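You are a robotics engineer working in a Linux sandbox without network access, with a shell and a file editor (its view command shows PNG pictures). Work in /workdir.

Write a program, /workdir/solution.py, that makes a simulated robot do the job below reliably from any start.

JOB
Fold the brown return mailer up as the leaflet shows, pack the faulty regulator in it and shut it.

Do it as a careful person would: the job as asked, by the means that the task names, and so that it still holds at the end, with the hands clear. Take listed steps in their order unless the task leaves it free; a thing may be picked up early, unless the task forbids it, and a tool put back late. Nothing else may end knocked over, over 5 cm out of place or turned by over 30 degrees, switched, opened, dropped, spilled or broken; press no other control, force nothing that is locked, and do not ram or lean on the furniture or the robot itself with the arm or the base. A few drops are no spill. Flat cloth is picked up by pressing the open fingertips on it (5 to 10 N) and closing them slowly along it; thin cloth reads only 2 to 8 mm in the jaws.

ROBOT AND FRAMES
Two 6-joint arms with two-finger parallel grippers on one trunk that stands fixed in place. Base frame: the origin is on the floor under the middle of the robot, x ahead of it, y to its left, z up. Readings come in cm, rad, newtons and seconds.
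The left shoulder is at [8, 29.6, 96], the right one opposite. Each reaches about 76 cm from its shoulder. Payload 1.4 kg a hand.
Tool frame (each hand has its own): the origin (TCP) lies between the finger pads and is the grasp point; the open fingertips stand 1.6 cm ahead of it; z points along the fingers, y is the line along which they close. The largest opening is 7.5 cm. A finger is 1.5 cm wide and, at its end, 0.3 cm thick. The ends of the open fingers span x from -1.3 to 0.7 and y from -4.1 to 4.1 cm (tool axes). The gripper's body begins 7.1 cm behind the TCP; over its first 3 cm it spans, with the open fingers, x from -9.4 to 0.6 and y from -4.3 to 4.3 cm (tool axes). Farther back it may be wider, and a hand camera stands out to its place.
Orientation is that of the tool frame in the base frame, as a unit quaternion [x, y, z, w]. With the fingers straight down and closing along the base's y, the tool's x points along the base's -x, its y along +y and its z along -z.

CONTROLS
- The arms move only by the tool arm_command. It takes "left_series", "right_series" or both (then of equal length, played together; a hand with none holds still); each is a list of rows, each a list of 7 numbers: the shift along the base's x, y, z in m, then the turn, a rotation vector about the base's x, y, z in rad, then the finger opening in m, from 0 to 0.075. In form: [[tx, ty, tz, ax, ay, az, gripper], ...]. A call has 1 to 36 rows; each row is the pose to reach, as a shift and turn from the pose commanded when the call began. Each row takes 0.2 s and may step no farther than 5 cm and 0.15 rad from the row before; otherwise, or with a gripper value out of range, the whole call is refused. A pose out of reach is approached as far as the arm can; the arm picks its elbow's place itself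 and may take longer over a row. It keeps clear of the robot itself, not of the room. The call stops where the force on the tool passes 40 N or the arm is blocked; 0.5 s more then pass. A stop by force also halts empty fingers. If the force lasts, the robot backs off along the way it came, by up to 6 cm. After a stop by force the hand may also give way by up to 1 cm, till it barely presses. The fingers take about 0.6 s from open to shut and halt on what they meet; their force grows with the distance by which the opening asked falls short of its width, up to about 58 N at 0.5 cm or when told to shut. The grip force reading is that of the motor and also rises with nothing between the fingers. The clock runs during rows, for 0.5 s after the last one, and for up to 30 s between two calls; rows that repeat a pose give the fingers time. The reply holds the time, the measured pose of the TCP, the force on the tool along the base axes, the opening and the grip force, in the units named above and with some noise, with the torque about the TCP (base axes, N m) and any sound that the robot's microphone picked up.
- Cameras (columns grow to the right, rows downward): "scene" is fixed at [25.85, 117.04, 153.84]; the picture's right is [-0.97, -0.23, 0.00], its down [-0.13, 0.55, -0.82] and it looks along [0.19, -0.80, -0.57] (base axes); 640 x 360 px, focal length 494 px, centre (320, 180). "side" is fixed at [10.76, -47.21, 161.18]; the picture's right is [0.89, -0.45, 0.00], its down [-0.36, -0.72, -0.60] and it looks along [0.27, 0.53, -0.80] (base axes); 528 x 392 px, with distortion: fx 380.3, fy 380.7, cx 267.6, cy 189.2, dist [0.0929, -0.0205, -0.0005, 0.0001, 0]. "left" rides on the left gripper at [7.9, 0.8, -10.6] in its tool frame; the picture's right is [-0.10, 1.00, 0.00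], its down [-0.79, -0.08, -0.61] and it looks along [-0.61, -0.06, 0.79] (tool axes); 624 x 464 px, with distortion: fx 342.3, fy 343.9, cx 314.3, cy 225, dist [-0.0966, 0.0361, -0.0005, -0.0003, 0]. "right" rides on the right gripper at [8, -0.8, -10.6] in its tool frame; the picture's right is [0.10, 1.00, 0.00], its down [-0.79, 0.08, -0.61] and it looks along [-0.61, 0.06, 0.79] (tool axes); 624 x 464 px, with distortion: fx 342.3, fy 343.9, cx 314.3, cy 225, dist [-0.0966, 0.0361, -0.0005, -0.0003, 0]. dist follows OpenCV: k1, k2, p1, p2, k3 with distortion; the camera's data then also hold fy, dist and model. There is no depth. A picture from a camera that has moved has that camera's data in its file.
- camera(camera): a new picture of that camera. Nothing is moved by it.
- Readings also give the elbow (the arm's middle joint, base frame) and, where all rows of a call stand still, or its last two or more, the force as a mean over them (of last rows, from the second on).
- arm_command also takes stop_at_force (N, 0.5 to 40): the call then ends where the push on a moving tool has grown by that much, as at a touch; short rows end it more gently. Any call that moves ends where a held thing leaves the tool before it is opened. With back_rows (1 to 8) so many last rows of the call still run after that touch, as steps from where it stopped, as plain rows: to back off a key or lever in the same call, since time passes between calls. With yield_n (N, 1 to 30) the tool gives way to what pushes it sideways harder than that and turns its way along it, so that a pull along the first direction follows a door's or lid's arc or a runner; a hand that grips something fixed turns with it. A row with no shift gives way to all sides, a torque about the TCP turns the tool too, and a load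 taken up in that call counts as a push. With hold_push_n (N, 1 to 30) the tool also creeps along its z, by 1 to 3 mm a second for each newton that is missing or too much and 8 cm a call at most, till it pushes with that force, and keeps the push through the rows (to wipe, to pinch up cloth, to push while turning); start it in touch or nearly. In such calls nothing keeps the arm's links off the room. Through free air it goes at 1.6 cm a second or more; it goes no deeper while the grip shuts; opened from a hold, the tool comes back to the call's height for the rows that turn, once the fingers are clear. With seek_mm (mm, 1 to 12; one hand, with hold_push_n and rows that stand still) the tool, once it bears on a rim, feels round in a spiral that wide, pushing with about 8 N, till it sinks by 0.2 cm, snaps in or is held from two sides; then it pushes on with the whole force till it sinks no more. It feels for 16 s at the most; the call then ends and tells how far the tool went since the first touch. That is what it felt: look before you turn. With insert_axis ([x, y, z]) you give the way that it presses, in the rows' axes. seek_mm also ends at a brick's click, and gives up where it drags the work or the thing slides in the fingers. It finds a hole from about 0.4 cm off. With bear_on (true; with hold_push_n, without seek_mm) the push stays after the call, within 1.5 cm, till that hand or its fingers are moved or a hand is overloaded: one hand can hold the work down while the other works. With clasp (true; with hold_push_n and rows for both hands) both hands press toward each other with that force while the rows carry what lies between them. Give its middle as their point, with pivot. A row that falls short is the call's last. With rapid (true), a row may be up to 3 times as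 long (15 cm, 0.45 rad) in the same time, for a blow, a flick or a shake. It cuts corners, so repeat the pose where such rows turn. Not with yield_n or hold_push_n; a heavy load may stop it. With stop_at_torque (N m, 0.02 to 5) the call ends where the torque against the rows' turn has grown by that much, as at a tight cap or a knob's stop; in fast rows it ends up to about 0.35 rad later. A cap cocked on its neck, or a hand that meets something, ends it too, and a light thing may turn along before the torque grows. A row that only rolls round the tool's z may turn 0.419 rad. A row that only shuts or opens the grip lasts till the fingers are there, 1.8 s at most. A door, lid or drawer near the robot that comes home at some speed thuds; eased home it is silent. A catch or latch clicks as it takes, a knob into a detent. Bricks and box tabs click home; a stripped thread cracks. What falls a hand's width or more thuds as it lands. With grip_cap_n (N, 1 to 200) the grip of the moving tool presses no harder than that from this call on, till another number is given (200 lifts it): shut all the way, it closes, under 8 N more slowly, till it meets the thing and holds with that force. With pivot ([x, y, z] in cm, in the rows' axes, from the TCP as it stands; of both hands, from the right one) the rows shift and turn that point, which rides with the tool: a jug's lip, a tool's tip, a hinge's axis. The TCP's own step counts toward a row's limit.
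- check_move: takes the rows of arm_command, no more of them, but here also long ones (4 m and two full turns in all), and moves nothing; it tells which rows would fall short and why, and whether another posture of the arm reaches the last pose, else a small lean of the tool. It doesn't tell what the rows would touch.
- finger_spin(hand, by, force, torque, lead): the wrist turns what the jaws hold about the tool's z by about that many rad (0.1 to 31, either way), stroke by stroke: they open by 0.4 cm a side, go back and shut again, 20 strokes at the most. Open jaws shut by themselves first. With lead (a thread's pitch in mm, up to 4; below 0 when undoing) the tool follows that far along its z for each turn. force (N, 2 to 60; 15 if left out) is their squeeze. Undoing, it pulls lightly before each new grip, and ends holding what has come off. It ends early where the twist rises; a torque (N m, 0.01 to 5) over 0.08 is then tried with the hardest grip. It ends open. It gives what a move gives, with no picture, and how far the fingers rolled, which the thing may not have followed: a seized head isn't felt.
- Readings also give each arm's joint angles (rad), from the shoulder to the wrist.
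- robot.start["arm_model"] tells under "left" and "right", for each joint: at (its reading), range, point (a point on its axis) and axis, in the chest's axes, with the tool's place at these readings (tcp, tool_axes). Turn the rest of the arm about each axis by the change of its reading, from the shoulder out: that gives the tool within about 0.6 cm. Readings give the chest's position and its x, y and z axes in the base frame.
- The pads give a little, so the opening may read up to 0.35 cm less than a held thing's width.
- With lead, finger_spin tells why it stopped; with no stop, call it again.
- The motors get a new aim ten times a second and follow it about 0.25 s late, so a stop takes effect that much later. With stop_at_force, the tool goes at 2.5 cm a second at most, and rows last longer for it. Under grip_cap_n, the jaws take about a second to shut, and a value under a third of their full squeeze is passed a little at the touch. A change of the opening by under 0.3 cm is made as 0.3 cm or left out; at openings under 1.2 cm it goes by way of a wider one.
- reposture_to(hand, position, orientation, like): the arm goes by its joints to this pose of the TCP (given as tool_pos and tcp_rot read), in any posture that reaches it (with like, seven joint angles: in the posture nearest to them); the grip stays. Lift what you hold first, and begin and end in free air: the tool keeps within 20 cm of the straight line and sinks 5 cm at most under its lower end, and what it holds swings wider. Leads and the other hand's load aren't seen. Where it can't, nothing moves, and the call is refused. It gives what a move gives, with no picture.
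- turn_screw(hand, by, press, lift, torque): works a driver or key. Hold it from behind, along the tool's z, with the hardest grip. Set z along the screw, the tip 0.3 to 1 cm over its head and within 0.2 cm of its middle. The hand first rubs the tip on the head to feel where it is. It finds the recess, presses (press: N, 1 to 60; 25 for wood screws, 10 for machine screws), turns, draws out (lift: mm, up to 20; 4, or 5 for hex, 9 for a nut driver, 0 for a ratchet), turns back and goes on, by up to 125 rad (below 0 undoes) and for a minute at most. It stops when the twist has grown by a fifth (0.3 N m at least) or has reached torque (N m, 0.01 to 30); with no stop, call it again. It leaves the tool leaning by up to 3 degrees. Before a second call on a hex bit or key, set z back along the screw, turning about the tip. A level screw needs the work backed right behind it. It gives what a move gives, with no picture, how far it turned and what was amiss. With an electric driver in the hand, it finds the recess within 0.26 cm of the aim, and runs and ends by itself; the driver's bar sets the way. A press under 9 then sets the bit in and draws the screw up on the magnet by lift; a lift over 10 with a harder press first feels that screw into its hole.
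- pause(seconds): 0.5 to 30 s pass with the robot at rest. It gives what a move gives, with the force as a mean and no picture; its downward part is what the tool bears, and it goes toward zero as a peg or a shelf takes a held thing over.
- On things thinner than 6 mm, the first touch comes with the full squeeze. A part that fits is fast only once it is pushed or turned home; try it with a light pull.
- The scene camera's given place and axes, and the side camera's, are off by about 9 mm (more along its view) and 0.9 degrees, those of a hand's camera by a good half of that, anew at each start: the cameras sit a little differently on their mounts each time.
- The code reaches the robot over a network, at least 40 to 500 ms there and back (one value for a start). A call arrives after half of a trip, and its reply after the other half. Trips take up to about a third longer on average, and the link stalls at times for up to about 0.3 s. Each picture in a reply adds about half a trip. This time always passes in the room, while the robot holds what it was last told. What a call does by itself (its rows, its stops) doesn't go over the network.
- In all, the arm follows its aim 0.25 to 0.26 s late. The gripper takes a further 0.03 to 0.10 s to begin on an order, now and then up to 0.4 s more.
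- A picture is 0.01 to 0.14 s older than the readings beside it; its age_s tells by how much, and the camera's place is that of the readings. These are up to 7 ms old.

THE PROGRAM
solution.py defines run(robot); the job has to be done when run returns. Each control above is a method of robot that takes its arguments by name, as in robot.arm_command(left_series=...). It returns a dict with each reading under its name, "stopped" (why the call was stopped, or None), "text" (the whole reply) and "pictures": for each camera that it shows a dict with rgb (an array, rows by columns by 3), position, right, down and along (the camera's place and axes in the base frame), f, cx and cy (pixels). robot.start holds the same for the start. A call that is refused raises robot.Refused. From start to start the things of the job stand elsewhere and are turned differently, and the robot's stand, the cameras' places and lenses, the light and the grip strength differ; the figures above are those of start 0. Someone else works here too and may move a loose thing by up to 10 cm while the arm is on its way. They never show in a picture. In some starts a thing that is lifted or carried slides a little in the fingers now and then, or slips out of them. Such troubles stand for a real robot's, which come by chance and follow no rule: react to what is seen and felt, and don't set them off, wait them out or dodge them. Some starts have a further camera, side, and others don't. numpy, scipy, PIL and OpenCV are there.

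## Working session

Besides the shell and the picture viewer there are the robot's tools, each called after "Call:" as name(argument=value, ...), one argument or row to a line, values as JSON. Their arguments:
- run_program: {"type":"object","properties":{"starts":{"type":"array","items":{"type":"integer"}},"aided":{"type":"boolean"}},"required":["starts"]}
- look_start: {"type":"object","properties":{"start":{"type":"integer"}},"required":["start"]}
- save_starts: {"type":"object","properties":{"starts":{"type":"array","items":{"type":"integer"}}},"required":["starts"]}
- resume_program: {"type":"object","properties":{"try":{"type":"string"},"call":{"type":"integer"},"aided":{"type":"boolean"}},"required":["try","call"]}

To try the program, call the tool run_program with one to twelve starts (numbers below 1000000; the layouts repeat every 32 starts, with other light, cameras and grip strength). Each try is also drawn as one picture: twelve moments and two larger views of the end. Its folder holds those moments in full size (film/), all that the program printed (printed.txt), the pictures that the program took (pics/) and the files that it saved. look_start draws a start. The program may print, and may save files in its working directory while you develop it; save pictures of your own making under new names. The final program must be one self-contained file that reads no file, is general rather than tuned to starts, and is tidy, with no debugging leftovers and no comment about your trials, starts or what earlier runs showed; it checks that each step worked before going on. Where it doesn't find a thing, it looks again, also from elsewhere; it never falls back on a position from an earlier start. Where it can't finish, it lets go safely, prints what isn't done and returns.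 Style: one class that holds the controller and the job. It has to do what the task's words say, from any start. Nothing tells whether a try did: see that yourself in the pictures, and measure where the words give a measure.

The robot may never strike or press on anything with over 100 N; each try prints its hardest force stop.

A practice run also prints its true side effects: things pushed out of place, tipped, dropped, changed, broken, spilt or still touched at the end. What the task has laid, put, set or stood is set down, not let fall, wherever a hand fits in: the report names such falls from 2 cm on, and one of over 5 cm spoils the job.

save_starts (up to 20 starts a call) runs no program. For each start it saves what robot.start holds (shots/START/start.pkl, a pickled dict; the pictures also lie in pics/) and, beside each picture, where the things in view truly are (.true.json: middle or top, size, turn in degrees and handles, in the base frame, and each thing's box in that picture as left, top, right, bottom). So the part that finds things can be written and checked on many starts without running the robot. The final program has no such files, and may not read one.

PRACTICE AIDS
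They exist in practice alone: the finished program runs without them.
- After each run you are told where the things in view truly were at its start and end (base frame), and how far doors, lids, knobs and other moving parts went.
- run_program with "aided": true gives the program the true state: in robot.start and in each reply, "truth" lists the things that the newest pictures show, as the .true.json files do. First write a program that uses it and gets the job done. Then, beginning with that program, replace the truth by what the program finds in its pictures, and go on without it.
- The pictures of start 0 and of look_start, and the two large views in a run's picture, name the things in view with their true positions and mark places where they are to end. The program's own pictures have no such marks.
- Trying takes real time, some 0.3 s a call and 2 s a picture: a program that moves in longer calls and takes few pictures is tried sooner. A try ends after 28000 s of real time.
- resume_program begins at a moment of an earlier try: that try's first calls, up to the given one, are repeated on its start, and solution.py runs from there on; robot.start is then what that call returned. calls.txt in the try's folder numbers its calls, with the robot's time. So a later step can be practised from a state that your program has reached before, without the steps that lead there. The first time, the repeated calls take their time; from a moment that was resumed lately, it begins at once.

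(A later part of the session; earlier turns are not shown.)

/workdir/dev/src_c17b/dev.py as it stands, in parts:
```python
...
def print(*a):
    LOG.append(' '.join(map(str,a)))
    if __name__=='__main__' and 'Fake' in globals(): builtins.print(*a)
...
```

```bash
cd /workdir && cmp solution.py dev/final_132.py && echo same && wc solution.py && ls
```

```text
same
 1740 11898 95065 solution.py
dev
pics
runs
shots
solution.py
src
start0
```

```bash
cd /workdir && ls runs | tail -8 && ls runs/132_start166 && sed -n 372,416p runs/132_start166/calls.txt | cut -c1-220
```

```text
129_start166
130_start166
131_start166
132_start157
132_start158
132_start163
132_start164
132_start166
calls.txt
film
film.png
pics
printed.txt
solution.py
372 937.8 s arm_command
373 938.9 s pause
374 939.0 s camera
375 943.6 s arm_command
376 947.0 s arm_command
377 948.2 s pause
378 948.2 s camera
379 953.5 s arm_command
380 958.1 s arm_command
381 959.2 s pause
382 959.3 s camera
383 967.0 s arm_command
384 970.6 s arm_command
385 981.1 s pause
386 984.4 s arm_command
387 985.5 s arm_command
388 988.5 s arm_command
389 991.9 s arm_command
390 992.7 s reposture_to
391 1003.2 s pause
392 1005.7 s arm_command
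393 1006.5 s reposture_to
394 1007.6 s pause
395 1007.7 s camera
396 1013.0 s arm_command
397 1016.9 s arm_command
398 1018.0 s pause
399 1018.0 s camera
400 1019.5 s arm_command
401 1020.6 s pause
402 1020.7 s camera
403 1025.8 s arm_command
404 1030.1 s arm_command
405 1031.2 s pause
406 1031.3 s camera
407 1039.7 s arm_command
408 1040.6 s arm_command
409 1051.1 s pause
410 1054.1 s arm_command
411 1057.0 s arm_command
412 1060.5 s arm_command
413 1071.0 s pause
414 1073.4 s arm_command
415 1074.5 s pause
416 1074.5 s camera
```

```bash
cd /workdir && grep -n "def " src/job.py | sed -n 1,200p
```

```text
14:def finger(side, opening):
19:def backed_off(pose, by):
23:def shifted(pose, *by):
27:def change_of(begin, end):
35:    def do_job(self):
62:    def achieve(self, task, work, done=None, **creases):
88:    def fold(self, name, wanted, least, work, *arguments):
93:    def withdraw(self):
104:    def angle(self, name):
107:    def locked(self, side):
110:    def panel(self, name, **angles):
119:    def on_panel(self, name, point, **angles):
123:    def placed(self, poses, stand=None):
130:    def at(self, *point):
133:    def off(self, stand):
138:    def survey(self):
155:    def find_mailer(self, **creases):
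171:    def calibrate(self, views):
184:    def find_regulator(self):
203:    def overview(self, hand, target=(0, 2, 5), **guesses):
209:    def take_stock(self, *names):
222:    def approach(self, hand, make, moving=None, pinch=False, **options):
233:    def park(self, hand):
238:    def lift_off(self, hand, by=7):
243:    def release(self, hand):
255:    def room(self, stands, points):
262:    def first_stand(self):
268:    def second_stand(self):
279:    def lay_out(self, within=2.2):
288:    def next_stroke(self, goal, shortest=4.5):
301:    def first_legs(self, goal):
318:    def pressing_pose(self, hand, place, height=0.0, force=0.0):
325:    def finger_paths(self, change):
342:    def drag(self, change, paths, force=7):
365:    def peel_tuck(self, hand='left', upto=48):
369:        def pose(roll, opening, height=0.0, push=0 * UP, span=5.7):
383:    def pin_floor(self, hand, place, turn, force=18):
390:    def behind_back_wall(self, a, radius=4.45, lean=55, force=0.0):
395:    def push_back_wall(self, poses, pinned, ending, seconds, **guesses):
413:    def raise_back_wall(self):
415:        def poses():
426:    def fold_back_wall(self):
428:        def poses():
436:    def front_grip(self, hand, a, pitch, reach=2.0, opening=0.0, press=0.0):
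443:    def check_pinch(self, hand):
448:    def carried(self, pose, goal):
455:    def hold_tuck(self, hand):
459:        def poses():
470:    def tipped(self, holder, pivot, axis, angle):
475:    def raise_front_wall(self):
479:        def pose(a, reach=2.3, opening=0.0, press=0.0):
482:        def poses():
508:    def hold_front(self, hand, pitch=25, upright=89.3):
519:        def poses():
539:    def fold_ear(self, wall, side):
542:        def pose(a, behind=0.0):
551:        def poses():
567:    def square_back_wall(self, side):
571:        def pose(a, behind=0.0):
575:        def poses():
584:    def lock_side(self, side):
593:    def roll_in(self, side):
598:        def pose(a, bend, opening=0.0, force=3.0, behind=0.0, reach=3.0):
604:        def behind_outer(a, behind=0.0):
608:        def astride(opening, height, force=0.0):
611:        def poses():
651:    def get_under(self, side, beside, under):
663:    def press_ridge(self, side):
674:    def regulator_in_mailer(self):
678:    def packed(self):
681:    def regulator_grips(self, hand):
683:        def grips(turned, skew, twist, pitch):
687:        def rating(choice):
697:    def pack(self, hand='right'):
738:    def flap_grip(self, side, name, point, pitch, a, out=0.0, opening=0.0):
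744:    def fold_tuck(self, side='R', turned=84):
748:        def grip(*where):
751:        def press(a, opening=3.2, force=0.0):
755:        def poses():
773:    def start_wing(self, side, peak=72):
776:        def grip(*where):
779:        def poses():
793:    def fold_wing(self, side):
798:        def pose(a, behind=0.0, slack=0.0, force=0.0):
805:        def poses():
820:    def back_stop(self, side):
828:    def reopen_lid(self, side):
832:        def pose(lid, tuck, ahead=0.0):
836:        def poses():
848:    def shut_lid(self, side='L', x=4.5):
852:        def pose(lid, tuck, slack=0.0, force=0.0):
860:        def on_lid(a, lean, force):
864:        def poses():
```

```bash
cd /workdir && sed -n 30,135p src/job.py && sed -n 200,278p src/job.py && sed -n 818,900p src/job.py
```

```text
class Job:
    # ---- the job

    def do_job(self):
        try:
            self.achieve('finding the blank and the regulator', self.survey)
            self.achieve('laying the blank out', self.lay_out)
            self.achieve('measuring the arms against the blank', lambda: self.calibrate(CALIBRATION_VIEWS))
            self.fold('tuck', 11, 9, self.peel_tuck)
            self.fold('back', 35, 28, self.raise_back_wall)
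            self.fold('back', 80, 70, self.fold_back_wall)
            self.fold('front', 48, 42, self.raise_front_wall)
            for side in 'RL':
                for wall in ('front', 'back'):
                    self.fold(wall + 'ear' + side, 80, 65, self.fold_ear, wall, side)
            for side in 'RL':
                self.clicks = 0
                self.achieve('rolling in a side wall', lambda: self.lock_side(side), lambda: self.locked(side),
                             **{'outer' + side: 50, 'top' + side: 50, 'inner' + side: 50})
            self.achieve('packing the regulator', self.pack, self.packed)
            self.fold('tuck', 58, 50, self.fold_tuck)
            for side in 'RL':
                self.fold('wing' + side, 25, 20, self.start_wing, side)
                self.fold('wing' + side, 83, 78, self.fold_wing, side)
            self.achieve('shutting the lid', self.shut_lid, lambda: self.angle('lid') > 84, lid=55, tuck=60)
            print('The regulator is packed and the mailer is shut.')
        except Hitch as task:
            print(f'Not done: {task}, and all that comes after it.')
        self.withdraw()

    def achieve(self, task, work, done=None, **creases):
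        """Work until it is done; after a hitch, get clear and look anew at the mailer and at the creases, which may be left so."""
        upset = False
        print('==', self.stage, task, self.n)  # DEV
        for self.attempt in range(ATTEMPTS):
            try:
                if upset:
                    self.withdraw()
                    self.unsettle(6)
                    self.find_mailer(**creases)
                    if creases:
                        self.take_stock(*creases)
                    upset = False
                self.before = self.x.copy()
                if not (done and done()):
                    work()
                if not done or done():
                    return
                print('   not yet', task, [round(self.angle(name)) for name in creases])  # DEV
                upset = self.attempt > 0
            except self.troubles as hitch:
                print(f'Trouble while {task}: {hitch}')
                self.trouble()  # DEV
                upset = True
        raise Hitch(task)

    def fold(self, name, wanted, least, work, *arguments):
        """Work a crease until it rests at the wanted angle; with each attempt a smaller one will do."""
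        self.achieve(f'folding the crease "{name}"', lambda: work(*arguments),
                     lambda: self.angle(name) >= np.interp(self.attempt, [0, ATTEMPTS - 1], [wanted, least]), **{name: wanted})

    def withdraw(self):
        """Let go of everything and park both hands."""
        for hand in sorted(HANDS, key=lambda hand: hand == self.holder):
            for step in (self.release, self.park):
                try:
                    step(hand)
                except self.troubles as hitch:
                    print(f'Trouble while withdrawing the {hand} hand: {hitch}')

    # ---- the mailer's frame: x along the floor, y toward the lid, z up from the table

    def angle(self, name):
        return deg(self.x[crease(name)])

    def locked(self, side):
        return 'outer' + side in self.fixed

    def panel(self, name, **angles):
        """Turn and shift from the flat blank to a panel in the mailer's frame, if these creases stood so."""
        x = self.x.copy()
        x[POSE] = 0, 0, CARD / 2, 0, 0, 0
        for panel, angle in angles.items():
            x[crease(panel)] = rad(angle)
        R, t = panel_frames(x)
        return R[PANEL[name]], t[PANEL[name]]

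    def on_panel(self, name, point, **angles):
        R, t = self.panel(name, **angles)
        return R @ point + t

    def placed(self, poses, stand=None):
        """Poses from the mailer's frame into the base frame."""
        x, y, yaw = self.x[STAND] if stand is None else stand
        frame = rotv(yaw * UP)
        return [pose._replace(place=vec(x, y, TABLE) + frame @ pose.place, turn=frame @ pose.turn, push=frame @ pose.push)
                for pose in poses]

    def at(self, *point):
        return vec(*self.x[:2], TABLE) + rotv(self.x[5] * UP) @ point

    def off(self, stand):
        return np.linalg.norm(change_of(self.x[STAND], stand) * STAND_SCALE)

                return
        raise Hitch('the regulator is not to be seen')

    def overview(self, hand, target=(0, 2, 5), **guesses):
        found = self.update(self.look_from_afar(hand, self.at(*target), 32), guesses, 6, 16)
        self.compare(hand, guesses)  # DEV
        if not found:
            raise Hitch('the mailer is not as expected')

    def take_stock(self, *names):
        """Find how these creases stand, whatever has become of them."""
        hand, middle = WORKER.get(names[0][-1], 'left'), CORNERS[PANEL[names[0]]].mean(0) * (1, 1, 0)
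        pic = self.look_from_afar(hand, self.at(*self.on_panel(names[0], middle)), 32)
        self.update(pic, {}, 6, 16)
        guesses = self.likeliest(pic, names)
        found = self.update(pic, guesses, 6, 16)
        self.compare(hand, guesses)  # DEV
        if not found:
            raise Hitch('the mailer is not as expected')

    # ---- common moves

    def approach(self, hand, make, moving=None, pinch=False, **options):
        """Go to the first of the poses and look, again if the mailer has moved; give the commands for the rest."""
        for _ in range(3):
            stand = self.x[STAND]
            self.travel(hand, self.plan(hand, self.placed(make()), moving, pinch)[0], **options)
            self.look(hand)
            if self.off(stand) < 1.5:
                return self.plan(hand, self.placed(make()), moving, pinch)[1:]
            self.loosen(STAND, vec(1.5, 1.5, rad(4)))
        raise Hitch('the mailer keeps moving')

    def park(self, hand):
        place, heading = (vec(30, 48, 96), 30) if hand == 'left' else (vec(30, -42, 97), -15)
        if np.linalg.norm(self.read(hand)[0] - place) > 4:
            self.travel(hand, (place, down(heading, 15), None))

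    def lift_off(self, hand, by=7):
        """Take a pressing hand off the card, opening it so that nothing clings to the fingertips."""
        (p, R), opening = self.read(hand), max(self.opening[hand], 2)
        self.move(hand, (p + 0.3 * UP, R, None), *[(p + 1.6 * UP, R, opening)] * 3, (p + 1.6 * UP - by * R[:, 2], R, opening), step=1.5)

    def release(self, hand):
        """Open the fingers a little and draw them back, if they are at the work."""
        (p, R), width = self.read(hand), self.reply[hand + '_width']
        if self.clearance(hand, self.joints(hand)[None], width)[0] < 2:
            opening = min(max(width + 1.5, 3.2), 7.5)
            self.move(hand, (p, R, None), *[(p, R, opening)] * 3, (p - 8 * R[:, 2], R, opening), step=2, grip_cap_n=200)
        if hand == self.holder:
            self.holder = None
            self.look(hand, front=90 if any(map(self.locked, SIDE)) else 62)

    # ---- where the work is done

    def room(self, stands, points):
        """For each stand, how far these points of the flat blank keep from the tray and from the back of the table."""
        places = stood(stands, points)
        beyond = np.abs((places - self.tray[:2]) @ rotv(self.tray[2] * UP)[:2, :2]) - TRAY_HALF
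        tray = np.linalg.norm(np.maximum(beyond, 0), axis=-1) + np.minimum(beyond.max(-1), 0)
        return np.minimum(tray, self.edge + CLEAR_DEPTH - places[..., 0]).min(-1)

    def first_stand(self):
        """Where the long walls are raised: the lid to the left."""
        y = np.arange(15, 30)
        stands = np.c_[np.full(len(y), max(np.clip(self.edge + 17, 38, 43), self.edge + 10)), y, rad(y - 12)]
        return stands[np.minimum(self.room(stands, OUTLINE), 5).argmax()]

    def second_stand(self):
        """Where the rest is done: the front wall toward the robot, as near the middle as the tray allows."""
        y = np.arange(11, 30)
        x = np.maximum(np.interp(y, [12, 24], [42, 39.5]), self.edge + 7.5)
        stands = np.c_[x, y, rad(-84 - 1.3 * (x - 42))]
        if self.locked('R'):
            room = self.room(stands, OUTLINE[(OUTLINE[:, 1] < 10) & (OUTLINE[:, 0] < 12)])
        else:
            room = self.room(np.linspace(self.first_stand(), stands, 8), OUTLINE[OUTLINE[:, 1] < 6]).min(0)
        return stands[np.minimum(room, 1.5).argmax()]

        self.overview(hand, (s * 6, 3, 10), **{name: 90}, lid=self.angle('lid'))

    def back_stop(self, side):
        """Set the fingers on the table against the back wall, to keep the mailer from sliding."""
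        hand, s = WORKER[side], SIDE[side]
        touch = Pose(vec(s * 5.5, 5.6, 0), down(90 + s * 5, 3, s * 48), push=-4 * UP)
        away, against = (shifted(touch, 0, *by)._replace(push=0 * UP) for by in ((2, 1), (0, 0.8)))
        way = self.approach(hand, lambda: [backed_off(away, 8), away, against, touch, touch, touch._replace(push=-22 * UP)], 'back')
        self.move(hand, *way, step=1)

    def reopen_lid(self, side):
        """Push the tuck of a lid that hangs half shut in by its edge, which curls the one and raises the other."""
        hand, s = WORKER[side], SIDE[side]

        def pose(lid, tuck, ahead=0.0):
            edge = self.on_panel('tuck', (3, 26.6, 0), lid=lid, tuck=tuck)
            return Pose(edge - (0, 0.3 + ahead, 1), down(90 + s * 90, 20, -s * max(lid + tuck - 150, 0)))

        def poses():
            lid, tuck = self.angle('lid'), self.angle('tuck')
            begin, end = pose(lid, tuck, 1.5), pose(24, 68, 1)
            way = [*map(pose, np.linspace(lid, 40, 10), np.linspace(tuck, 130, 10)), *map(pose, np.linspace(34, -8, 8), [130] * 8)]
            return [backed_off(begin, 5), begin, *way, pose(10, 100), end, backed_off(end, 5)]
        way = self.approach(hand, poses, 'lid')
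        self.move(hand, *way[:-3], step=1.5)
        self.wait(10)
        self.peek(hand)  # DEV
        self.move(hand, *way[-3:], step=1.5)
        self.overview(hand, lid=28, tuck=66)

    def shut_lid(self, side='L', x=4.5):
        """Swing the lid down, one finger on it and the other guiding the tuck in behind the front wall."""
        hand, s = WORKER[side], SIDE[side]

        def pose(lid, tuck, slack=0.0, force=0.0):
            turn = down(90 + s * 90, 20, -s * np.clip(lid + tuck / 2 - 86, 0, 38))
            R, t = self.panel('lid', lid=lid)
            front = self.on_panel('tuck', (x, np.interp(lid, [40, 57], [25.7, 25.1]), -CARD / 2), lid=lid, tuck=tuck)
            closing = -s * turn[:, 1]
            opening = min(((R @ (x, 21.92, -CARD / 2) + t - front) @ R[:, 2]) / (closing @ R[:, 2]) + slack, 7.5)
            return Pose(front, turn, opening, finger(s, opening), -force * UP)

        def on_lid(a, lean, force):
            place = self.on_panel('lid', (x, 19.6, -CARD / 2), lid=a)
            return Pose(place, down(90 + s * 90, 20, -s * lean), 5.0, finger(-s, 5.0), -force * UP)

        def poses():
            lid, tuck, guided = self.angle('lid'), self.angle('tuck'), 124 + 3 * self.attempt
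            way = [pose(lid, tuck, 1.5)]
            way += [pose(np.interp(k, [0, 9, 16], [lid, max(lid, 24), 57]), np.interp(k, [0, 3, 9, 14], [tuck, 92, 120, guided]),
                         np.interp(k, [0, 3, 9], [1.5, 0.8, 0])) for k in range(1, 17)]
            way += [pose(*step) for step in ((61, guided), (65, guided), (69, guided - 2, 0, 1), (72, 112, 0, 2))]
            way = [on_lid(lid - 3, 20, 0)] if lid > 66 else way
            way.insert(0, shifted(way[0], 0, 0, 4))
            return way + [on_lid(*step) for step in ((75, 20, 2), (78, 14, 4), (82, 8, 5), (86, 3, 6), (90, 0, 8), (91, 0, 12))]
        self.withdraw()
        self.back_stop('R' if side == 'L' else 'L')
        if 40 < self.angle('lid') <= 66:
            self.reopen_lid(side)
        way = self.approach(hand, poses, 'lid')
        if self.PEEK: self.move(hand, *way[:-8], step=1.5); self.peek(hand); self.move(hand, *way[-8:-6], step=1.5); self.peek(hand); way = way[-6:]  # DEV
        self.move(hand, *way, step=1.5)
        self.wait(10)
        self.peek(hand)  # DEV
        self.expect(crease('lid'), rad(90), rad(3))
        self.expect(crease('tuck'), rad(90), rad(1))
        for each in (hand, other_hand(hand)):
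            self.lift_off(each)
        self.park(other_hand(hand))
        self.wait(10)
        self.take_stock('lid', 'tuck')
```

```bash
cd /workdir && cat src/arm.py | sed -n 1,330p
```

```text
STIFFNESS = np.array([250, 350, 250, 20, 22, 18.])
JOINTS = [0, 1, 3, 4, 5, 6]
ELBOW_STRAIGHT, SHOULDER_AHEAD, WRIST_LINK = 0.24, 2.0, 7.39
KNUCKLE = np.array([-4.4, 0, -16.64])
TIP = np.array([0.3, 0, 1.6])
MOUNTING_PLATE = np.array([[-12, -46, 77], [17, 46, 87]])
TILTS = np.array([(0, 0, 0)] + [rotz(way) @ (rad(tilt), 0, 0) for tilt in (4, 8, 12, 17, 22, 28) for way in range(0, 360, 30)])
PINCH_TILTS = rad([(x, y, z) for y in range(-28, 29, 4) for x, z in ((0, 0), (6, 0), (-6, 0), (0, 6), (0, -6))])
# Where a point of the tool is to be, the force that it is to give there, and whether the pads must keep their plane.
Pose = namedtuple('Pose', 'place turn opening point push square', defaults=(0.0, TIP, np.zeros(3), False))
# Balls that cover a finger (at no opening) and the rest of the hand: x, y, z in the tool frame and radius.
FINGER_BALLS = np.array([(-0.3, 0.15, 0.9, 0.7), (-0.8, 0.3, -0.7, 1.1), (-0.5, 0.6, -2.6, 1.2), (-2.9, 0.6, -2.6, 1.2),
                         (-0.7, 0.9, -5, 1.5), (-3.1, 0.9, -5, 1.5), (-5.5, 0.9, -5.2, 1.5), (-7.6, 0.9, -6, 1.2)])
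HAND_BALLS = np.array([(x, y, -9, 2.3) for x in (-7.4, -4.4, -1.4) for y in (-2.3, 2.3)]
                      + [(x, y, -7.9, 1) for x in (-8.6, -5.8, -3, -0.2) for y in (-3.7, 3.7)]
                      + [(-4.4, 0, -13, 3.3), (-4.4, 0, -17, 3.6), (1.5, 0, -12.5, 1), (4.5, 0, -12, 1), (8.3, 0, -11.3, 2.1)])
FINGER_ENDS, FINGERS, WHOLE_HAND = 8, 2 * len(FINGER_BALLS), 2 * len(FINGER_BALLS) + len(HAND_BALLS)


class Hitch(Exception):
    """A step did not go as planned."""


class Arm:
    def start_arms(self, robot):
        self.robot, self.reply = robot, robot.start
        self.troubles = Hitch, robot.Refused, ValueError, np.linalg.LinAlgError, cv2.error
        chest = np.array(self.reply['chest position'])
        self.arm = {}
        self.reply['arm_model'] = self.reply.get('arm_model') or MODEL  # DEV
        for hand, model in self.reply['arm_model'].items():
            self.arm[hand] = dict(at=np.array(model['at'])[JOINTS], range=np.array(model['range'])[JOINTS],
                                  point=np.array(model['point'])[JOINTS] + chest, axis=unit(np.array(model['axis'])[JOINTS]),
                                  tcp=np.array(model['tcp']) + chest,
                                  turn=Rotation.from_matrix(np.array(model['tool_axes']).T).as_matrix())
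        self.aim = {hand: self.read(hand) for hand in HANDS}
        self.opening = {hand: self.reply[hand + '_width'] for hand in HANDS}
        self.obstacles, self.adrift, self.random = {'mounting plate': MOUNTING_PLATE}, set(HANDS), np.random.default_rng(0)
        self.holder, self.clicks, self.attempt = None, 0, 0

    # ---- kinematics

    def read(self, hand):
        return np.array(self.reply[hand + '_tool_pos']), Rotation.from_quat(self.reply[hand + '_tcp_rot']).as_matrix()

    def joints(self, hand):
        return np.array(self.reply[hand + '_joint angles'])[JOINTS]

    def force(self, hand):
        return np.array(self.reply[hand + '_contact_force'])

    def forward(self, hand, q):
        """Place and turn of the tool, with the axis and a point of each joint."""
        arm, R, t, axes, points = self.arm[hand], np.eye(3), np.zeros(3), [], []
        for axis, point, angle in zip(arm['axis'], arm['point'], q - arm['at']):
            axes.append(R @ axis)
            points.append(R @ point + t)
            turn = rotv(axis * angle)
            t, R = t + R @ (point - turn @ point), R @ turn
        return R @ arm['tcp'] + t, R @ arm['turn'], np.array(axes), np.array(points)

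    def inverse(self, hand, p, R):
        """Joint readings for true poses, and how far they stay from their ends (negative: out of reach)."""
        arm = self.arm[hand]
        base, shoulder, elbow, wrist, knuckle, _ = arm['point']
        upper, fore = np.linalg.norm(elbow - shoulder), np.linalg.norm(wrist - elbow)
        out = p + R @ KNUCKLE - (*base[:2], shoulder[2])
        ahead, mirror = unit(out * (1, 1, 0)), np.sign(arm['axis'][0, 2])
        pitch = np.arctan2((R[..., 2] * ahead).sum(-1), R[..., 2, 2]) % (2 * np.pi)
        sway = np.arccos(np.clip(mirror * (R[..., 2] * np.cross(UP, ahead)).sum(-1), -1, 1))
        across = np.cos(pitch)[..., None] * ahead - np.sin(pitch)[..., None] * UP
        r = (out * ahead).sum(-1) - SHOULDER_AHEAD - WRIST_LINK * np.sin(pitch)
        h = out[..., 2] - WRIST_LINK * np.cos(pitch)
        bend = (r * r + h * h - upper ** 2 - fore ** 2) / (2 * upper * fore)
        crook = np.arccos(np.clip(bend, -1, 1))
        lift = np.arctan2(r, h) - np.arctan2(fore * np.sin(crook), upper + fore * np.cos(crook))
        q = np.stack([mirror * np.arctan2(ahead[..., 1], ahead[..., 0]), lift, crook + ELBOW_STRAIGHT,
                      pitch - lift - crook - ELBOW_STRAIGHT, sway,
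                      -mirror * np.arctan2((R[..., 1] * across).sum(-1), (R[..., 0] * across).sum(-1))], -1) - self.x[OFFSET[hand]]
        low, high = arm['range'].T
        return q, np.minimum(np.minimum(q - low, high - q).min(-1), 2 * (0.99 - bend))

    def misreading(self, hand, x):
        return x[OFFSET[hand]] + x[PLAY[hand]]

    def tool(self, hand, x=None):
        """Where the tool truly is, by the estimate."""
        q, (p, R) = self.joints(hand), self.read(hand)
        before, after = self.forward(hand, q), self.forward(hand, q + self.misreading(hand, self.x if x is None else x))
        return p + after[0] - before[0], after[1] @ before[1].T @ R

    def aim_for(self, hand, p, R, point, push):
        """The pose to command so that this point of the tool is truly at p and pushes with that force."""
        q = self.inverse(hand, p - R @ point, R)[0]
        at, turn, axes, points = self.forward(hand, q + self.x[OFFSET[hand]])
        after = self.forward(hand, q - 0.7 * self.x[PLAY[hand]] + np.cross(axes, p - points) @ push / 100 / STIFFNESS)
        return p - R @ point + after[0] - at, after[1] @ turn.T @ R

    def plan(self, hand, poses, moving=None, pinch=False):
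        """Commands for poses in the base frame, each tilted as little as keeps the arm within reach and clear.

        The crease named as moving, and all that it carries, is meant to be touched.
        A pinch keeps one tilt in the plane of the pads throughout, and leaves that plane only for want of reach.
        """
        place, turn, opening, point, push, square = (np.array(column) for column in zip(*poses))
        tilts = PINCH_TILTS if pinch else TILTS @ rotv(self.x[5] * UP).T
        R = Rotation.from_rotvec(tilts).as_matrix()
        R = turn[:, None] @ R if pinch else R @ turn[:, None]
        q, margin = self.inverse(hand, place[:, None] - (R @ point[:, None, :, None])[..., 0], R)
        gap = self.clearance(hand, q.reshape(-1, 6), opening.max(), FINGER_ENDS, moving).reshape(margin.shape)
        askew = deg(np.linalg.norm(R[..., 1] - turn[:, None, :, 1], axis=-1)) * (square | pinch)[:, None]
        cost = deg(np.linalg.norm(tilts, axis=1)) ** 2 / 30 + 1.5 * askew ** 2 + 8 * np.maximum(1 - gap, 0) ** 2
        cost += 400 * np.maximum(0.12 - margin, 0) + 5000 * np.maximum(0.035 - margin, 0)
        change = deg(tilts[:, None] - tilts) ** 2 @ (0.25, 1000 if pinch else 0.25, 0.25)
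        for i in range(len(poses) - 1, 0, -1):
            cost[i - 1] += (cost[i] + change).min(1)
        chosen = [cost[0].argmin()]
        for row in cost[1:]:
            chosen.append((row + change[chosen[-1]]).argmin())
        picked = np.arange(len(poses)), chosen
        self.planned = deg(np.linalg.norm(tilts[chosen], axis=1)).max(), margin[picked].min(), gap[picked].min()  # DEV
        if self.planned[0] > 13 or self.planned[2] < 0: print('   plan', hand, moving, 'tilt %.0f margin %.2f gap %.1f' % self.planned, gap[picked].argmin(), len(poses))  # DEV
        if margin[picked].min() < 0.02:
            raise Hitch('out of reach')
        return [(*self.aim_for(hand, place[i], R[i, k], point[i], push[i]), opening[i]) for i, k in enumerate(chosen)]

    # ---- free paths

    def balls(self, hand, postures, opening):
        """Centres (for each posture) and radii of the balls that cover an arm; the fingers come first."""
        arm, R, t, links = self.arm[hand], np.eye(3)[None], np.zeros((1, 3)), []
        for axis, point, angles in zip(arm['axis'], arm['point'], (postures - arm['at']).T):
            turn = Rotation.from_rotvec(np.outer(angles, axis)).as_matrix()
            t, R = t + (R @ (point - turn @ point)[..., None])[..., 0], R @ turn
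            links.append((R, t))
        finger = FINGER_BALLS + (0, opening / 2, 0, 0)
        tool = np.vstack([np.stack([finger, finger * (1, -1, 1, 1)], 1).reshape(-1, 4), HAND_BALLS])
        _, _, elbow, wrist, knuckle, _ = arm['point']
        crook = 6 * unit(np.cross(wrist - elbow, arm['axis'][2]))
        parts = ((5, arm['tcp'] + tool[:, :3] @ arm['turn'].T, tool[:, 3]),
                 (3, np.array([knuckle + 2.5 * arm['axis'][4], (knuckle + wrist) / 2]), [4.4, 4]),
                 (2, np.linspace(wrist, elbow + crook, 6), np.linspace(4.3, 6, 6)))
        centres = [points @ links[link][0].transpose(0, 2, 1) + links[link][1][:, None] for link, points, _ in parts]
        return np.concatenate(centres, 1), np.concatenate([radii for _, _, radii in parts])

    def clearance(self, hand, postures, opening, skip=0, moving=None):
        """For each posture, the arm's distance from the mailer, the furniture and the other arm."""
        centres, radii = self.balls(hand, postures + self.x[OFFSET[hand]], opening)
        centres, radii, other = centres[:, skip:], radii[skip:], other_hand(hand)
        others, other_radii = self.balls(other, self.joints(other)[None] + self.x[OFFSET[other]], self.opening[other])
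        gaps = [centres[..., 2] - TABLE, distance_to_panels(panel_frames(self.x), centres, moving),
                (np.linalg.norm(centres[:, :, None] - others, axis=-1) - other_radii).min(-1) - 1.8]
        for low, high in self.obstacles.values():
            gaps.append(np.linalg.norm(centres - np.clip(centres, low, high), axis=-1))
        return (np.min(gaps, 0) - radii).min(1)

    def route(self, hand, goal, opening, margin=3.0):
        """Postures that lead to the goal through free air: the shortest way over random stations."""
        start, (low, high) = self.joints(hand), self.arm[hand]['range'].T
        random, scale = self.random, np.array([45, 45, 30, 15, 15, 8.])
        stations = start + random.uniform(-0.1, 1.1, (160, 1)).clip(0, 1) * (goal - start)
        stations += random.uniform(0.15, 1, (160, 1)) * random.normal((0, -0.4, 0.1, -0.2, 0, 0), (.3, .3, .3, .35, .3, .2), (160, 6))
        stations = np.clip(stations, low + (0.1, 0.1, 0.5, 0.1, 0.1, 0.1), high - 0.1)
        stations = np.vstack([start, goal, stations[self.clearance(hand, stations, opening) > margin][:60]])
        length = np.linalg.norm((stations[:, None] - stations) * scale, axis=-1) + 3
        tight, cost, checked = self.clearance(hand, stations[:2], opening), length.copy(), set()
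        while True:
            came_from = dijkstra(cost, indices=1, return_predecessors=True)[1]
            path = [0]
            while path[-1] != 1:
                path.append(came_from[path[-1]])
            fresh = {(min(a, b), max(a, b)) for a, b in zip(path, path[1:])} - checked
            if not fresh or len(checked) > 400:
                return stations[path]
            for a, b in fresh:
                postures = np.linspace(stations[a], stations[b], int(length[a, b] / 1.5) + 2)
                from_ends = np.linalg.norm((postures[:, None] - stations[:2]) * scale, axis=-1)
                wanted = np.minimum(margin, (tight - 0.3 + 0.15 * from_ends).min(1))
                cost[a, b] = cost[b, a] = length[a, b] + 30 * np.maximum(wanted - self.clearance(hand, postures, opening), 0).sum()
            checked |= fresh

    # ---- motion

    def call(self, control, **arguments):
        self.reply = {**self.reply, **getattr(self.robot, control)(**arguments)}
        self.clicks += sum(line.count('click') for line in self.reply['text'].splitlines() if line.startswith('heard'))
        self.note(control, arguments)  # DEV

    def wait(self, seconds):
        self.call('pause', seconds=seconds)

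    def rows(self, hand, way, step, turn):
        """The way in short steps, shorter where the elbow has to hurry, resting at the corners, which the trailing arm would cut."""
        (p0, R0), g0, rows, pace = self.aim[hand], self.opening[hand], [], np.zeros(3)
        for p1, R1, g1 in way:
            p1, R1, g1 = p0 if p1 is None else p1, R0 if R1 is None else R1, g0 if g1 is None else g1
            swing = logr(R1 @ R0.T)
            crook = abs(self.inverse(hand, p1, R1)[0][2] - self.inverse(hand, p0, R0)[0][2])
            count = int(np.ceil(max(1, np.linalg.norm(p1 - p0) / step, 20 * crook / step, np.linalg.norm(swing) / turn)))
            before, pace = pace, (p1 - p0) / count
            speeds = np.linalg.norm([before, pace], axis=1)
            if speeds.min() > 0.5 and before @ pace < 0.75 * speeds.prod():
                rows += [(p0, R0, g0)] * 2
            rows += [(p0 + (p1 - p0) * s, rotv(swing * s) @ R0, g0 + (g1 - g0) * s) for s in np.arange(1, count + 1) / count]
            p0, R0, g0 = p1, R1, g1
        return rows

    def go(self, ways, step=3.0, turn=0.13, carrying=False, **options):
        """Lead each hand through its list of (place, turn, opening); card that slips off a finger is no reason to stop."""
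        series = {hand: self.rows(hand, way, step, turn) for hand, way in ways.items()}
        count = max(map(len, series.values()))
        series = {hand: [rows[int(np.ceil((i + 1) * len(rows) / count)) - 1] for i in range(count)] for hand, rows in series.items()}
        for first in range(0, count, 36):
            call = {}
            for hand, rows in series.items():
                p0, R0 = self.aim[hand]
                call[hand + '_series'] = [[*((p - p0) / 100).tolist(), *logr(R @ R0.T).tolist(), float(np.clip(g, 0, 7.5)) / 100]
                                          for p, R, g in rows[first:first + 36]]
            self.call('arm_command', **call, **options)
            stopped = self.reply['stopped'] or ''
            short = stopped or 'out of reach' in self.reply['text']
            wanted = {hand: series[hand][first:] if hand in series else [(*self.aim[hand], self.opening[hand])] for hand in HANDS}
            for hand in HANDS:
                if hand in series and not short:
                    p, R, self.opening[hand] = wanted[hand][:36][-1]
                    self.aim[hand] = p, R
                elif hand in series or stopped:
                    self.aim[hand], self.opening[hand] = self.read(hand), self.reply[hand + '_width']
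                    self.adrift.add(hand)
            self.restate()  # DEV
            if 'left the tool' in stopped and not carrying:
                row = int(re.search(r'row (\d+)', stopped)[1])
                return self.go({hand: way[row:] or way[-1:] for hand, way in wanted.items()}, step + 0.1, turn + 0.005, **options)
            if short:
                raise Hitch(stopped or 'a hand fell short of its aim')

    def move(self, hand, *way, **options):
        self.go({hand: way}, **options)

    def insist(self, hand, pose, most=1.5):
        """Make up for what the soft joints give under load, by no more than so far."""
        begin = self.aim[hand][0]
        for _ in range(3):
            p, R = self.tool(hand)
            miss = pose.place - p - R @ pose.point
            if np.linalg.norm(miss) < 0.15:
                return
            shift = self.aim[hand][0] + miss - begin
            self.move(hand, (begin + shift * min(1, most / np.linalg.norm(shift)), None, None))

    def travel(self, hand, target, **options):
        """Go to the target round whatever is in the way. After a stop, the commanded pose is named anew there."""
        p, R, opening = target
        opening = self.opening[hand] if opening is None else opening
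        stations, way = self.route(hand, self.inverse(hand, p, R)[0] + self.x[OFFSET[hand]], max(opening, self.opening[hand])), []
        for a, b in zip(stations, stations[1:]):
            fine = [self.forward(hand, q)[:2] for q in np.linspace(a, b, 12)]
            need = max(max(np.linalg.norm(u[0] - v[0]) / 4, np.linalg.norm(logr(u[1] @ v[1].T)) / 0.125) for u, v in zip(fine, fine[1:]))
            way += [(*self.forward(hand, q)[:2], None) for q in np.linspace(a, b, int(11 * need) + 2)[1:]]
        way = [(p1, R1, None if i < 2 else opening) for i, (p1, R1, _) in enumerate(way[:-1])] + [(p, R, opening)]
        self.move(hand, *way, step=4.5, turn=0.14, **options)
        if hand in self.adrift:
            self.call('reposture_to', hand=hand, position=p.tolist(), orientation=Rotation.from_matrix(R).as_quat().tolist(),
                      like=self.reply[hand + '_joint angles'])
            self.adrift.remove(hand)
            self.restate()  # DEV
```

```bash
cd /workdir && ls dev && cat > dev/probe.py <<'EOF'
def run(robot):
    print(robot.start['text'][:1500])
    for cam in ('scene', 'left', 'right'):
        r = robot.camera(camera=cam)
        for t in r.get('truth', []):
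            if 'mailer' in str(t):
                print(cam, str(t)[:900])
EOF
cp dev/probe.py solution.py
```

```text
b.py
balls.py
base.py
build.py
camfit.py
d1.txt
d2.txt
drags.py
dry0.txt
dry1.txt
dry10.txt
dry11.txt
dry12.txt
dry13.txt
dry14.txt
dry15.txt
dry16.txt
dry17.txt
dry18.txt
dry19.txt
dry2.txt
dry20.txt
dry21.txt
dry22.txt
dry23.txt
dry24.txt
dry25.txt
dry26.txt
dry27.txt
dry28.txt
dry29.txt
dry3.txt
dry30.txt
dry31.txt
dry4.txt
dry5.txt
dry6.txt
dry7.txt
dry8.txt
dry9.txt
dryall.py
drylay.py
drylay_old.py
e.py
e1.py
e2.py
e3.py
e4.py
ea.py
ear.py
ed.py
f1.py
f10.py
f2.py
f3.py
f4.py
f5.py
f6.py
f7.py
f8.py
f9.py
final.py
final_098.py
final_120.py
final_132.py
flatfit.py
full.py
fw.py
g1.py
g2.py
g3.py
g4.py
g5.py
g6.py
gaps.py
geom_truth.py
grey.py
h1.py
h2.py
h3.py
i1.py
i2.py
i3.py
i4.py
i5.py
j1.py
k1.py
kinfit.py
l.sh
lay.pkl
lay2.py
layout.py
leaf.png
lib.py
m.png
m1.png
mc.pkl
mc.py
mont.py
moved.py
near.py
o1.txt
o2.txt
off.py
one.py
ov.py
ov_scene0.png
ov_scene1.png
overview.py
pg.py
pk.py
pl.py
plate.py
prim.py
pz.py
q.py
q2.py
q3.py
quiet.py
reach.py
reach2.py
rect.py
replay.py
ri.py
rl.py
s.py
sl.py
split.py
src_c10
src_c11
src_c12
src_c13
src_c14
src_c15
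src_c16
src_c17
src_c17b
src_c3
src_c6
src_c7
src_c8a
src_c9a
src_c9b
st.pkl
st.py
st2.py
st3.py
stands.py
stiff.py
t.py
t1.py
t2.py
t3.py
t4.py
t5.py
t6.py
t7.py
t8.py
t9.py
tip.py
tips.py
tp.py
tr.py
trail.py
v0.py
x.py
x1.py
```

Call:
resume_program(
  try="132_start166",
  call=384,
  aided=true,
)

```text
start 166: the program ran to its end; ended at 971 s after 3 calls; force stops 0; side effects: rp mailer lid is still touched; rp mailer flap is still touched; picture: runs/133_start166/film.png
truly, at the start (base frame, cm): brown return mailer middle [41.0, 11.3, 74.1], turned -53.0 degrees; faulty regulator middle [44.3, -23.3, 76.0], turned 34.0 degrees; brown return mailer inside top [41.4, 11.6, 74.3], turned -53.0 degrees; regulator tray middle [43.9, -23.5, 74.7], turned 34.0 degrees; brown return mailer right front ear middle [41.5, -2.8, 74.1], turned to -0.0 degrees (shut 90.0, open 0.0); brown return mailer left front ear middle [27.6, 15.4, 74.1], turned to -0.0 degrees (shut 90.0, open 0.0); brown return mailer left outer wall middle [33.7, 20.8, 74.1], turned to -0.0 degrees (shut 90.0, open 0.0); brown return mailer left wall top middle [31.9, 23.2, 74.1], turned to 0.0 degrees (shut 90.0, open 0.0); brown return mailer left inner wall middle [30.1, 25.5, 74.1], turned to 0.0 degrees (shut 90.0, open 0.0); brown return mailer front wall middle [34.5, 6.3, 74.1], turned to 0.0 degrees (shut 90.0, open 0.0); brown return mailer right inner wall middle [51.9, -2.9, 74.1], turned to 0.0 degrees (shut 90.0, open 0.0); brown return mailer right wall top middle [50.2, -0.6, 74.1], turned to 0.0 degrees (shut 90.0, open 0.0); brown return mailer left back ear middle [40.6, 25.4, 74.1], turned to 0.0 degrees (shut 90.0, open 0.0); brown return mailer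 right outer wall middle [48.3, 1.8, 74.1], turned to -0.0 degrees (shut 90.0, open 0.0); brown return mailer back wall middle [47.6, 16.4, 74.1], turned to -0.0 degrees (shut 90.0, open 0.0); brown return mailer left lid wing middle [48.0, 29.4, 74.1], turned to 0.0 degrees (shut 90.0, open 0.0)
truly, at the end (base frame, cm): brown return mailer middle [40.3, 9.7, 74.1], turned -90.0 degrees; faulty regulator middle [40.9, 9.9, 75.9], turned 91.0 degrees; brown return mailer inside top [40.7, 9.7, 74.3], turned -90.0 degrees; brown return mailer right lid wing middle [40.3, 1.6, 81.6], turned to 92.5 degrees (shut 90.0, open 0.0); brown return mailer lid middle [41.6, 9.7, 83.0], turned to 48.3 degrees (shut 90.0, open 0.0); brown return mailer right back ear middle [43.5, 0.7, 76.6], turned to 89.5 degrees (shut 90.0, open 0.0); brown return mailer right wall top middle [40.4, 0.7, 79.4], turned to 92.6 degrees (shut 90.0, open 0.0); brown return mailer tuck flap middle [38.1, 9.7, 84.3], turned to 145.9 degrees (shut 90.0, open 0.0); brown return mailer right inner wall middle [40.4, 1.1, 76.8], turned to 86.6 degrees (shut 90.0, open 0.0); brown return mailer back wall middle [45.9, 9.8, 76.8], turned to 91.5 degrees (shut 90.0, open 0.0); brown return mailer right outer wall middle [40.4, 0.4, 76.8], turned to 89.5 degrees (shut 90.0, open 0.0); brown return mailer right front ear middle [37.2, 0.7, 76.7], turned to 89.5 degrees (shut 90.0, open 0.0); brown return mailer front wall middle [34.6, 9.7, 76.8], turned to 89.5 degrees (shut 90.0, open 0.0); brown return mailer left lid wing middle [40.2, 17.8, 81.6], turned to 92.9 degrees (shut 90.0, open 0.0); brown return mailer left wall top middle [40.2, 18.8, 79.4], turned to 92.3 degrees (shut 90.0, open 0.0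); brown return mailer left inner wall middle [40.2, 18.4, 76.8], turned to 86.9 degrees (shut 90.0, open 0.0)
truly, parts that move: brown return mailer right front ear turns from 90 (shut) to 0 (open) degrees: -0 at the start, -0 to 158.2 on the way, 89.5 at the end; brown return mailer left front ear turns from 90 (shut) to 0 (open) degrees: -0 at the start, -0 to 158 on the way, 89.5 at the end; brown return mailer left outer wall turns from 90 (shut) to 0 (open) degrees: -0 at the start, -0 to 90.5 on the way, 89.5 at the end; brown return mailer left wall top turns from 90 (shut) to 0 (open) degrees: 0 at the start, 0 to 99 on the way, 92.3 at the end; brown return mailer left inner wall turns from 90 (shut) to 0 (open) degrees: 0 at the start, 0 to 102.6 on the way, 86.9 at the end; brown return mailer front wall turns from 90 (shut) to 0 (open) degrees: 0 at the start, 0 to 95.5 on the way, 89.5 at the end; brown return mailer right inner wall turns from 90 (shut) to 0 (open) degrees: 0 at the start, 0 to 105.6 on the way, 86.6 at the end; brown return mailer right wall top turns from 90 (shut) to 0 (open) degrees: 0 at the start, 0 to 98.3 on the way, 92.6 at the end
me': 'brown return mailer lid', 'centre': [41.6, 9.7, 83.0], 'moves': 'turns', 'axis': [0.01, -1.0, 0.0], 'pivot': [45.8, 9.8, 79.4], 'now': 48.3, 'shut_open': [90.0, 0.0]}
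right {'name': 'brown return mailer right back ear', 'centre': [43.5, 0.7, 76.6], 'handles': [[41.5, 0.7, 76.2]], 'moves': 'turns', 'axis': [0.03, 0.0, -1.0], 'pivot': [45.9, 0.8, 76.9], 'now': 89.5, 'shut_open': [90.0, 0.0]}
right {'name': 'brown return mailer right wall top', 'centre': [40.4, 0.7, 79.4], 'moves': 'turns', 'axis': [-1.0, -0.01, 0.0], 'pivot': [40.4, 0.4, 79.4], 'now': 92.6, 'shut_open': [90.0, 0.0]}
right {'name': 'brown return mailer tuck flap', 'centre': [38.1, 9.7, 84.3], 'handles': [[38.5, 9.7, 82.9]], 'moves': 'turns', 'axis': [0.01, -1.0, 0.0], 'pivot': [37.5, 9.7, 86.5], 'now': 145.9, 'shut_open': [90.0, 0.0]}
right {'name': 'brown return mailer right inner wall', 'centre': [40.4, 1.1, 76.8], 'handles': [[40.4, 1.1, 75.0]], 'moves': 'turns', 'axis': [-1.0, -0.01, 0.0], 'pivot': [40.4, 1.0, 79.4], 'now': 86.6, 'shut_open': [90.0, 0.0]}
right {'name': 'brown return mailer back wall', 'centre': [45.9, 9.8, 76.8], 'moves': 'turns', 'axis': [0.01, -1.0, 0.0], 'pivot': [46.0, 9.8, 74.1], 'now': 91.5, 'shut_open': [90.0, 0.0]}
right {'name': 'brown return mailer right outer wall', 'centre': [40.4, 0.4, 76.8], 'moves': 'turns', 'axis': [-1.0, -0.01, 0.0], 'pivot': [40.4, 0.4, 74.1], 'now': 89.5, 'shut_open': [90.0, 0.0]}
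right {'name': 'brown return mailer right front ear', 'centre': [37.2, 0.7, 76.7], 'handles': [[39.1, 0.7, 76.3]], 'moves': 'turns', 'axis': [-0.01, 0.0, 1.0], 'pivot': [34.7, 0.7, 76.9], 'now': 89.5, 'shut_open': [90.0, 0.0]}
right {'name': 'brown return mailer front wall', 'centre': [34.6, 9.7, 76.8], 'moves': 'turns', 'axis': [-0.01, 1.0, 0.0], 'pivot': [34.7, 9.7, 74.2], 'now': 89.5, 'shut_open': [90.0, 0.0]}
right {'name': 'brown return mailer left lid wing', 'centre': [40.2, 17.8, 81.6], 'handles': [[38.2, 17.7, 81.1]], 'moves': 'turns', 'axis': [-0.76, 0.0, 0.65], 'pivot': [41.7, 17.9, 82.9], 'now': 92.9, 'shut_open': [90.0, 0.0]}
right {'name': 'brown return mailer left wall top', 'centre': [40.2, 18.8, 79.4], 'moves': 'turns', 'axis': [1.0, 0.01, 0.0], 'pivot': [40.2, 19.1, 79.5], 'now': 92.3, 'shut_open': [90.0, 0.0]}
right {'name': 'brown return mailer left inner wall', 'centre': [40.2, 18.4, 76.8], 'handles': [[40.2, 18.3, 75.0]], 'moves': 'turns', 'axis': [1.0, 0.01, 0.0], 'pivot': [40.3, 18.4, 79.4], 'now': 86.9, 'shut_open': [90.0, 0.0]}
```

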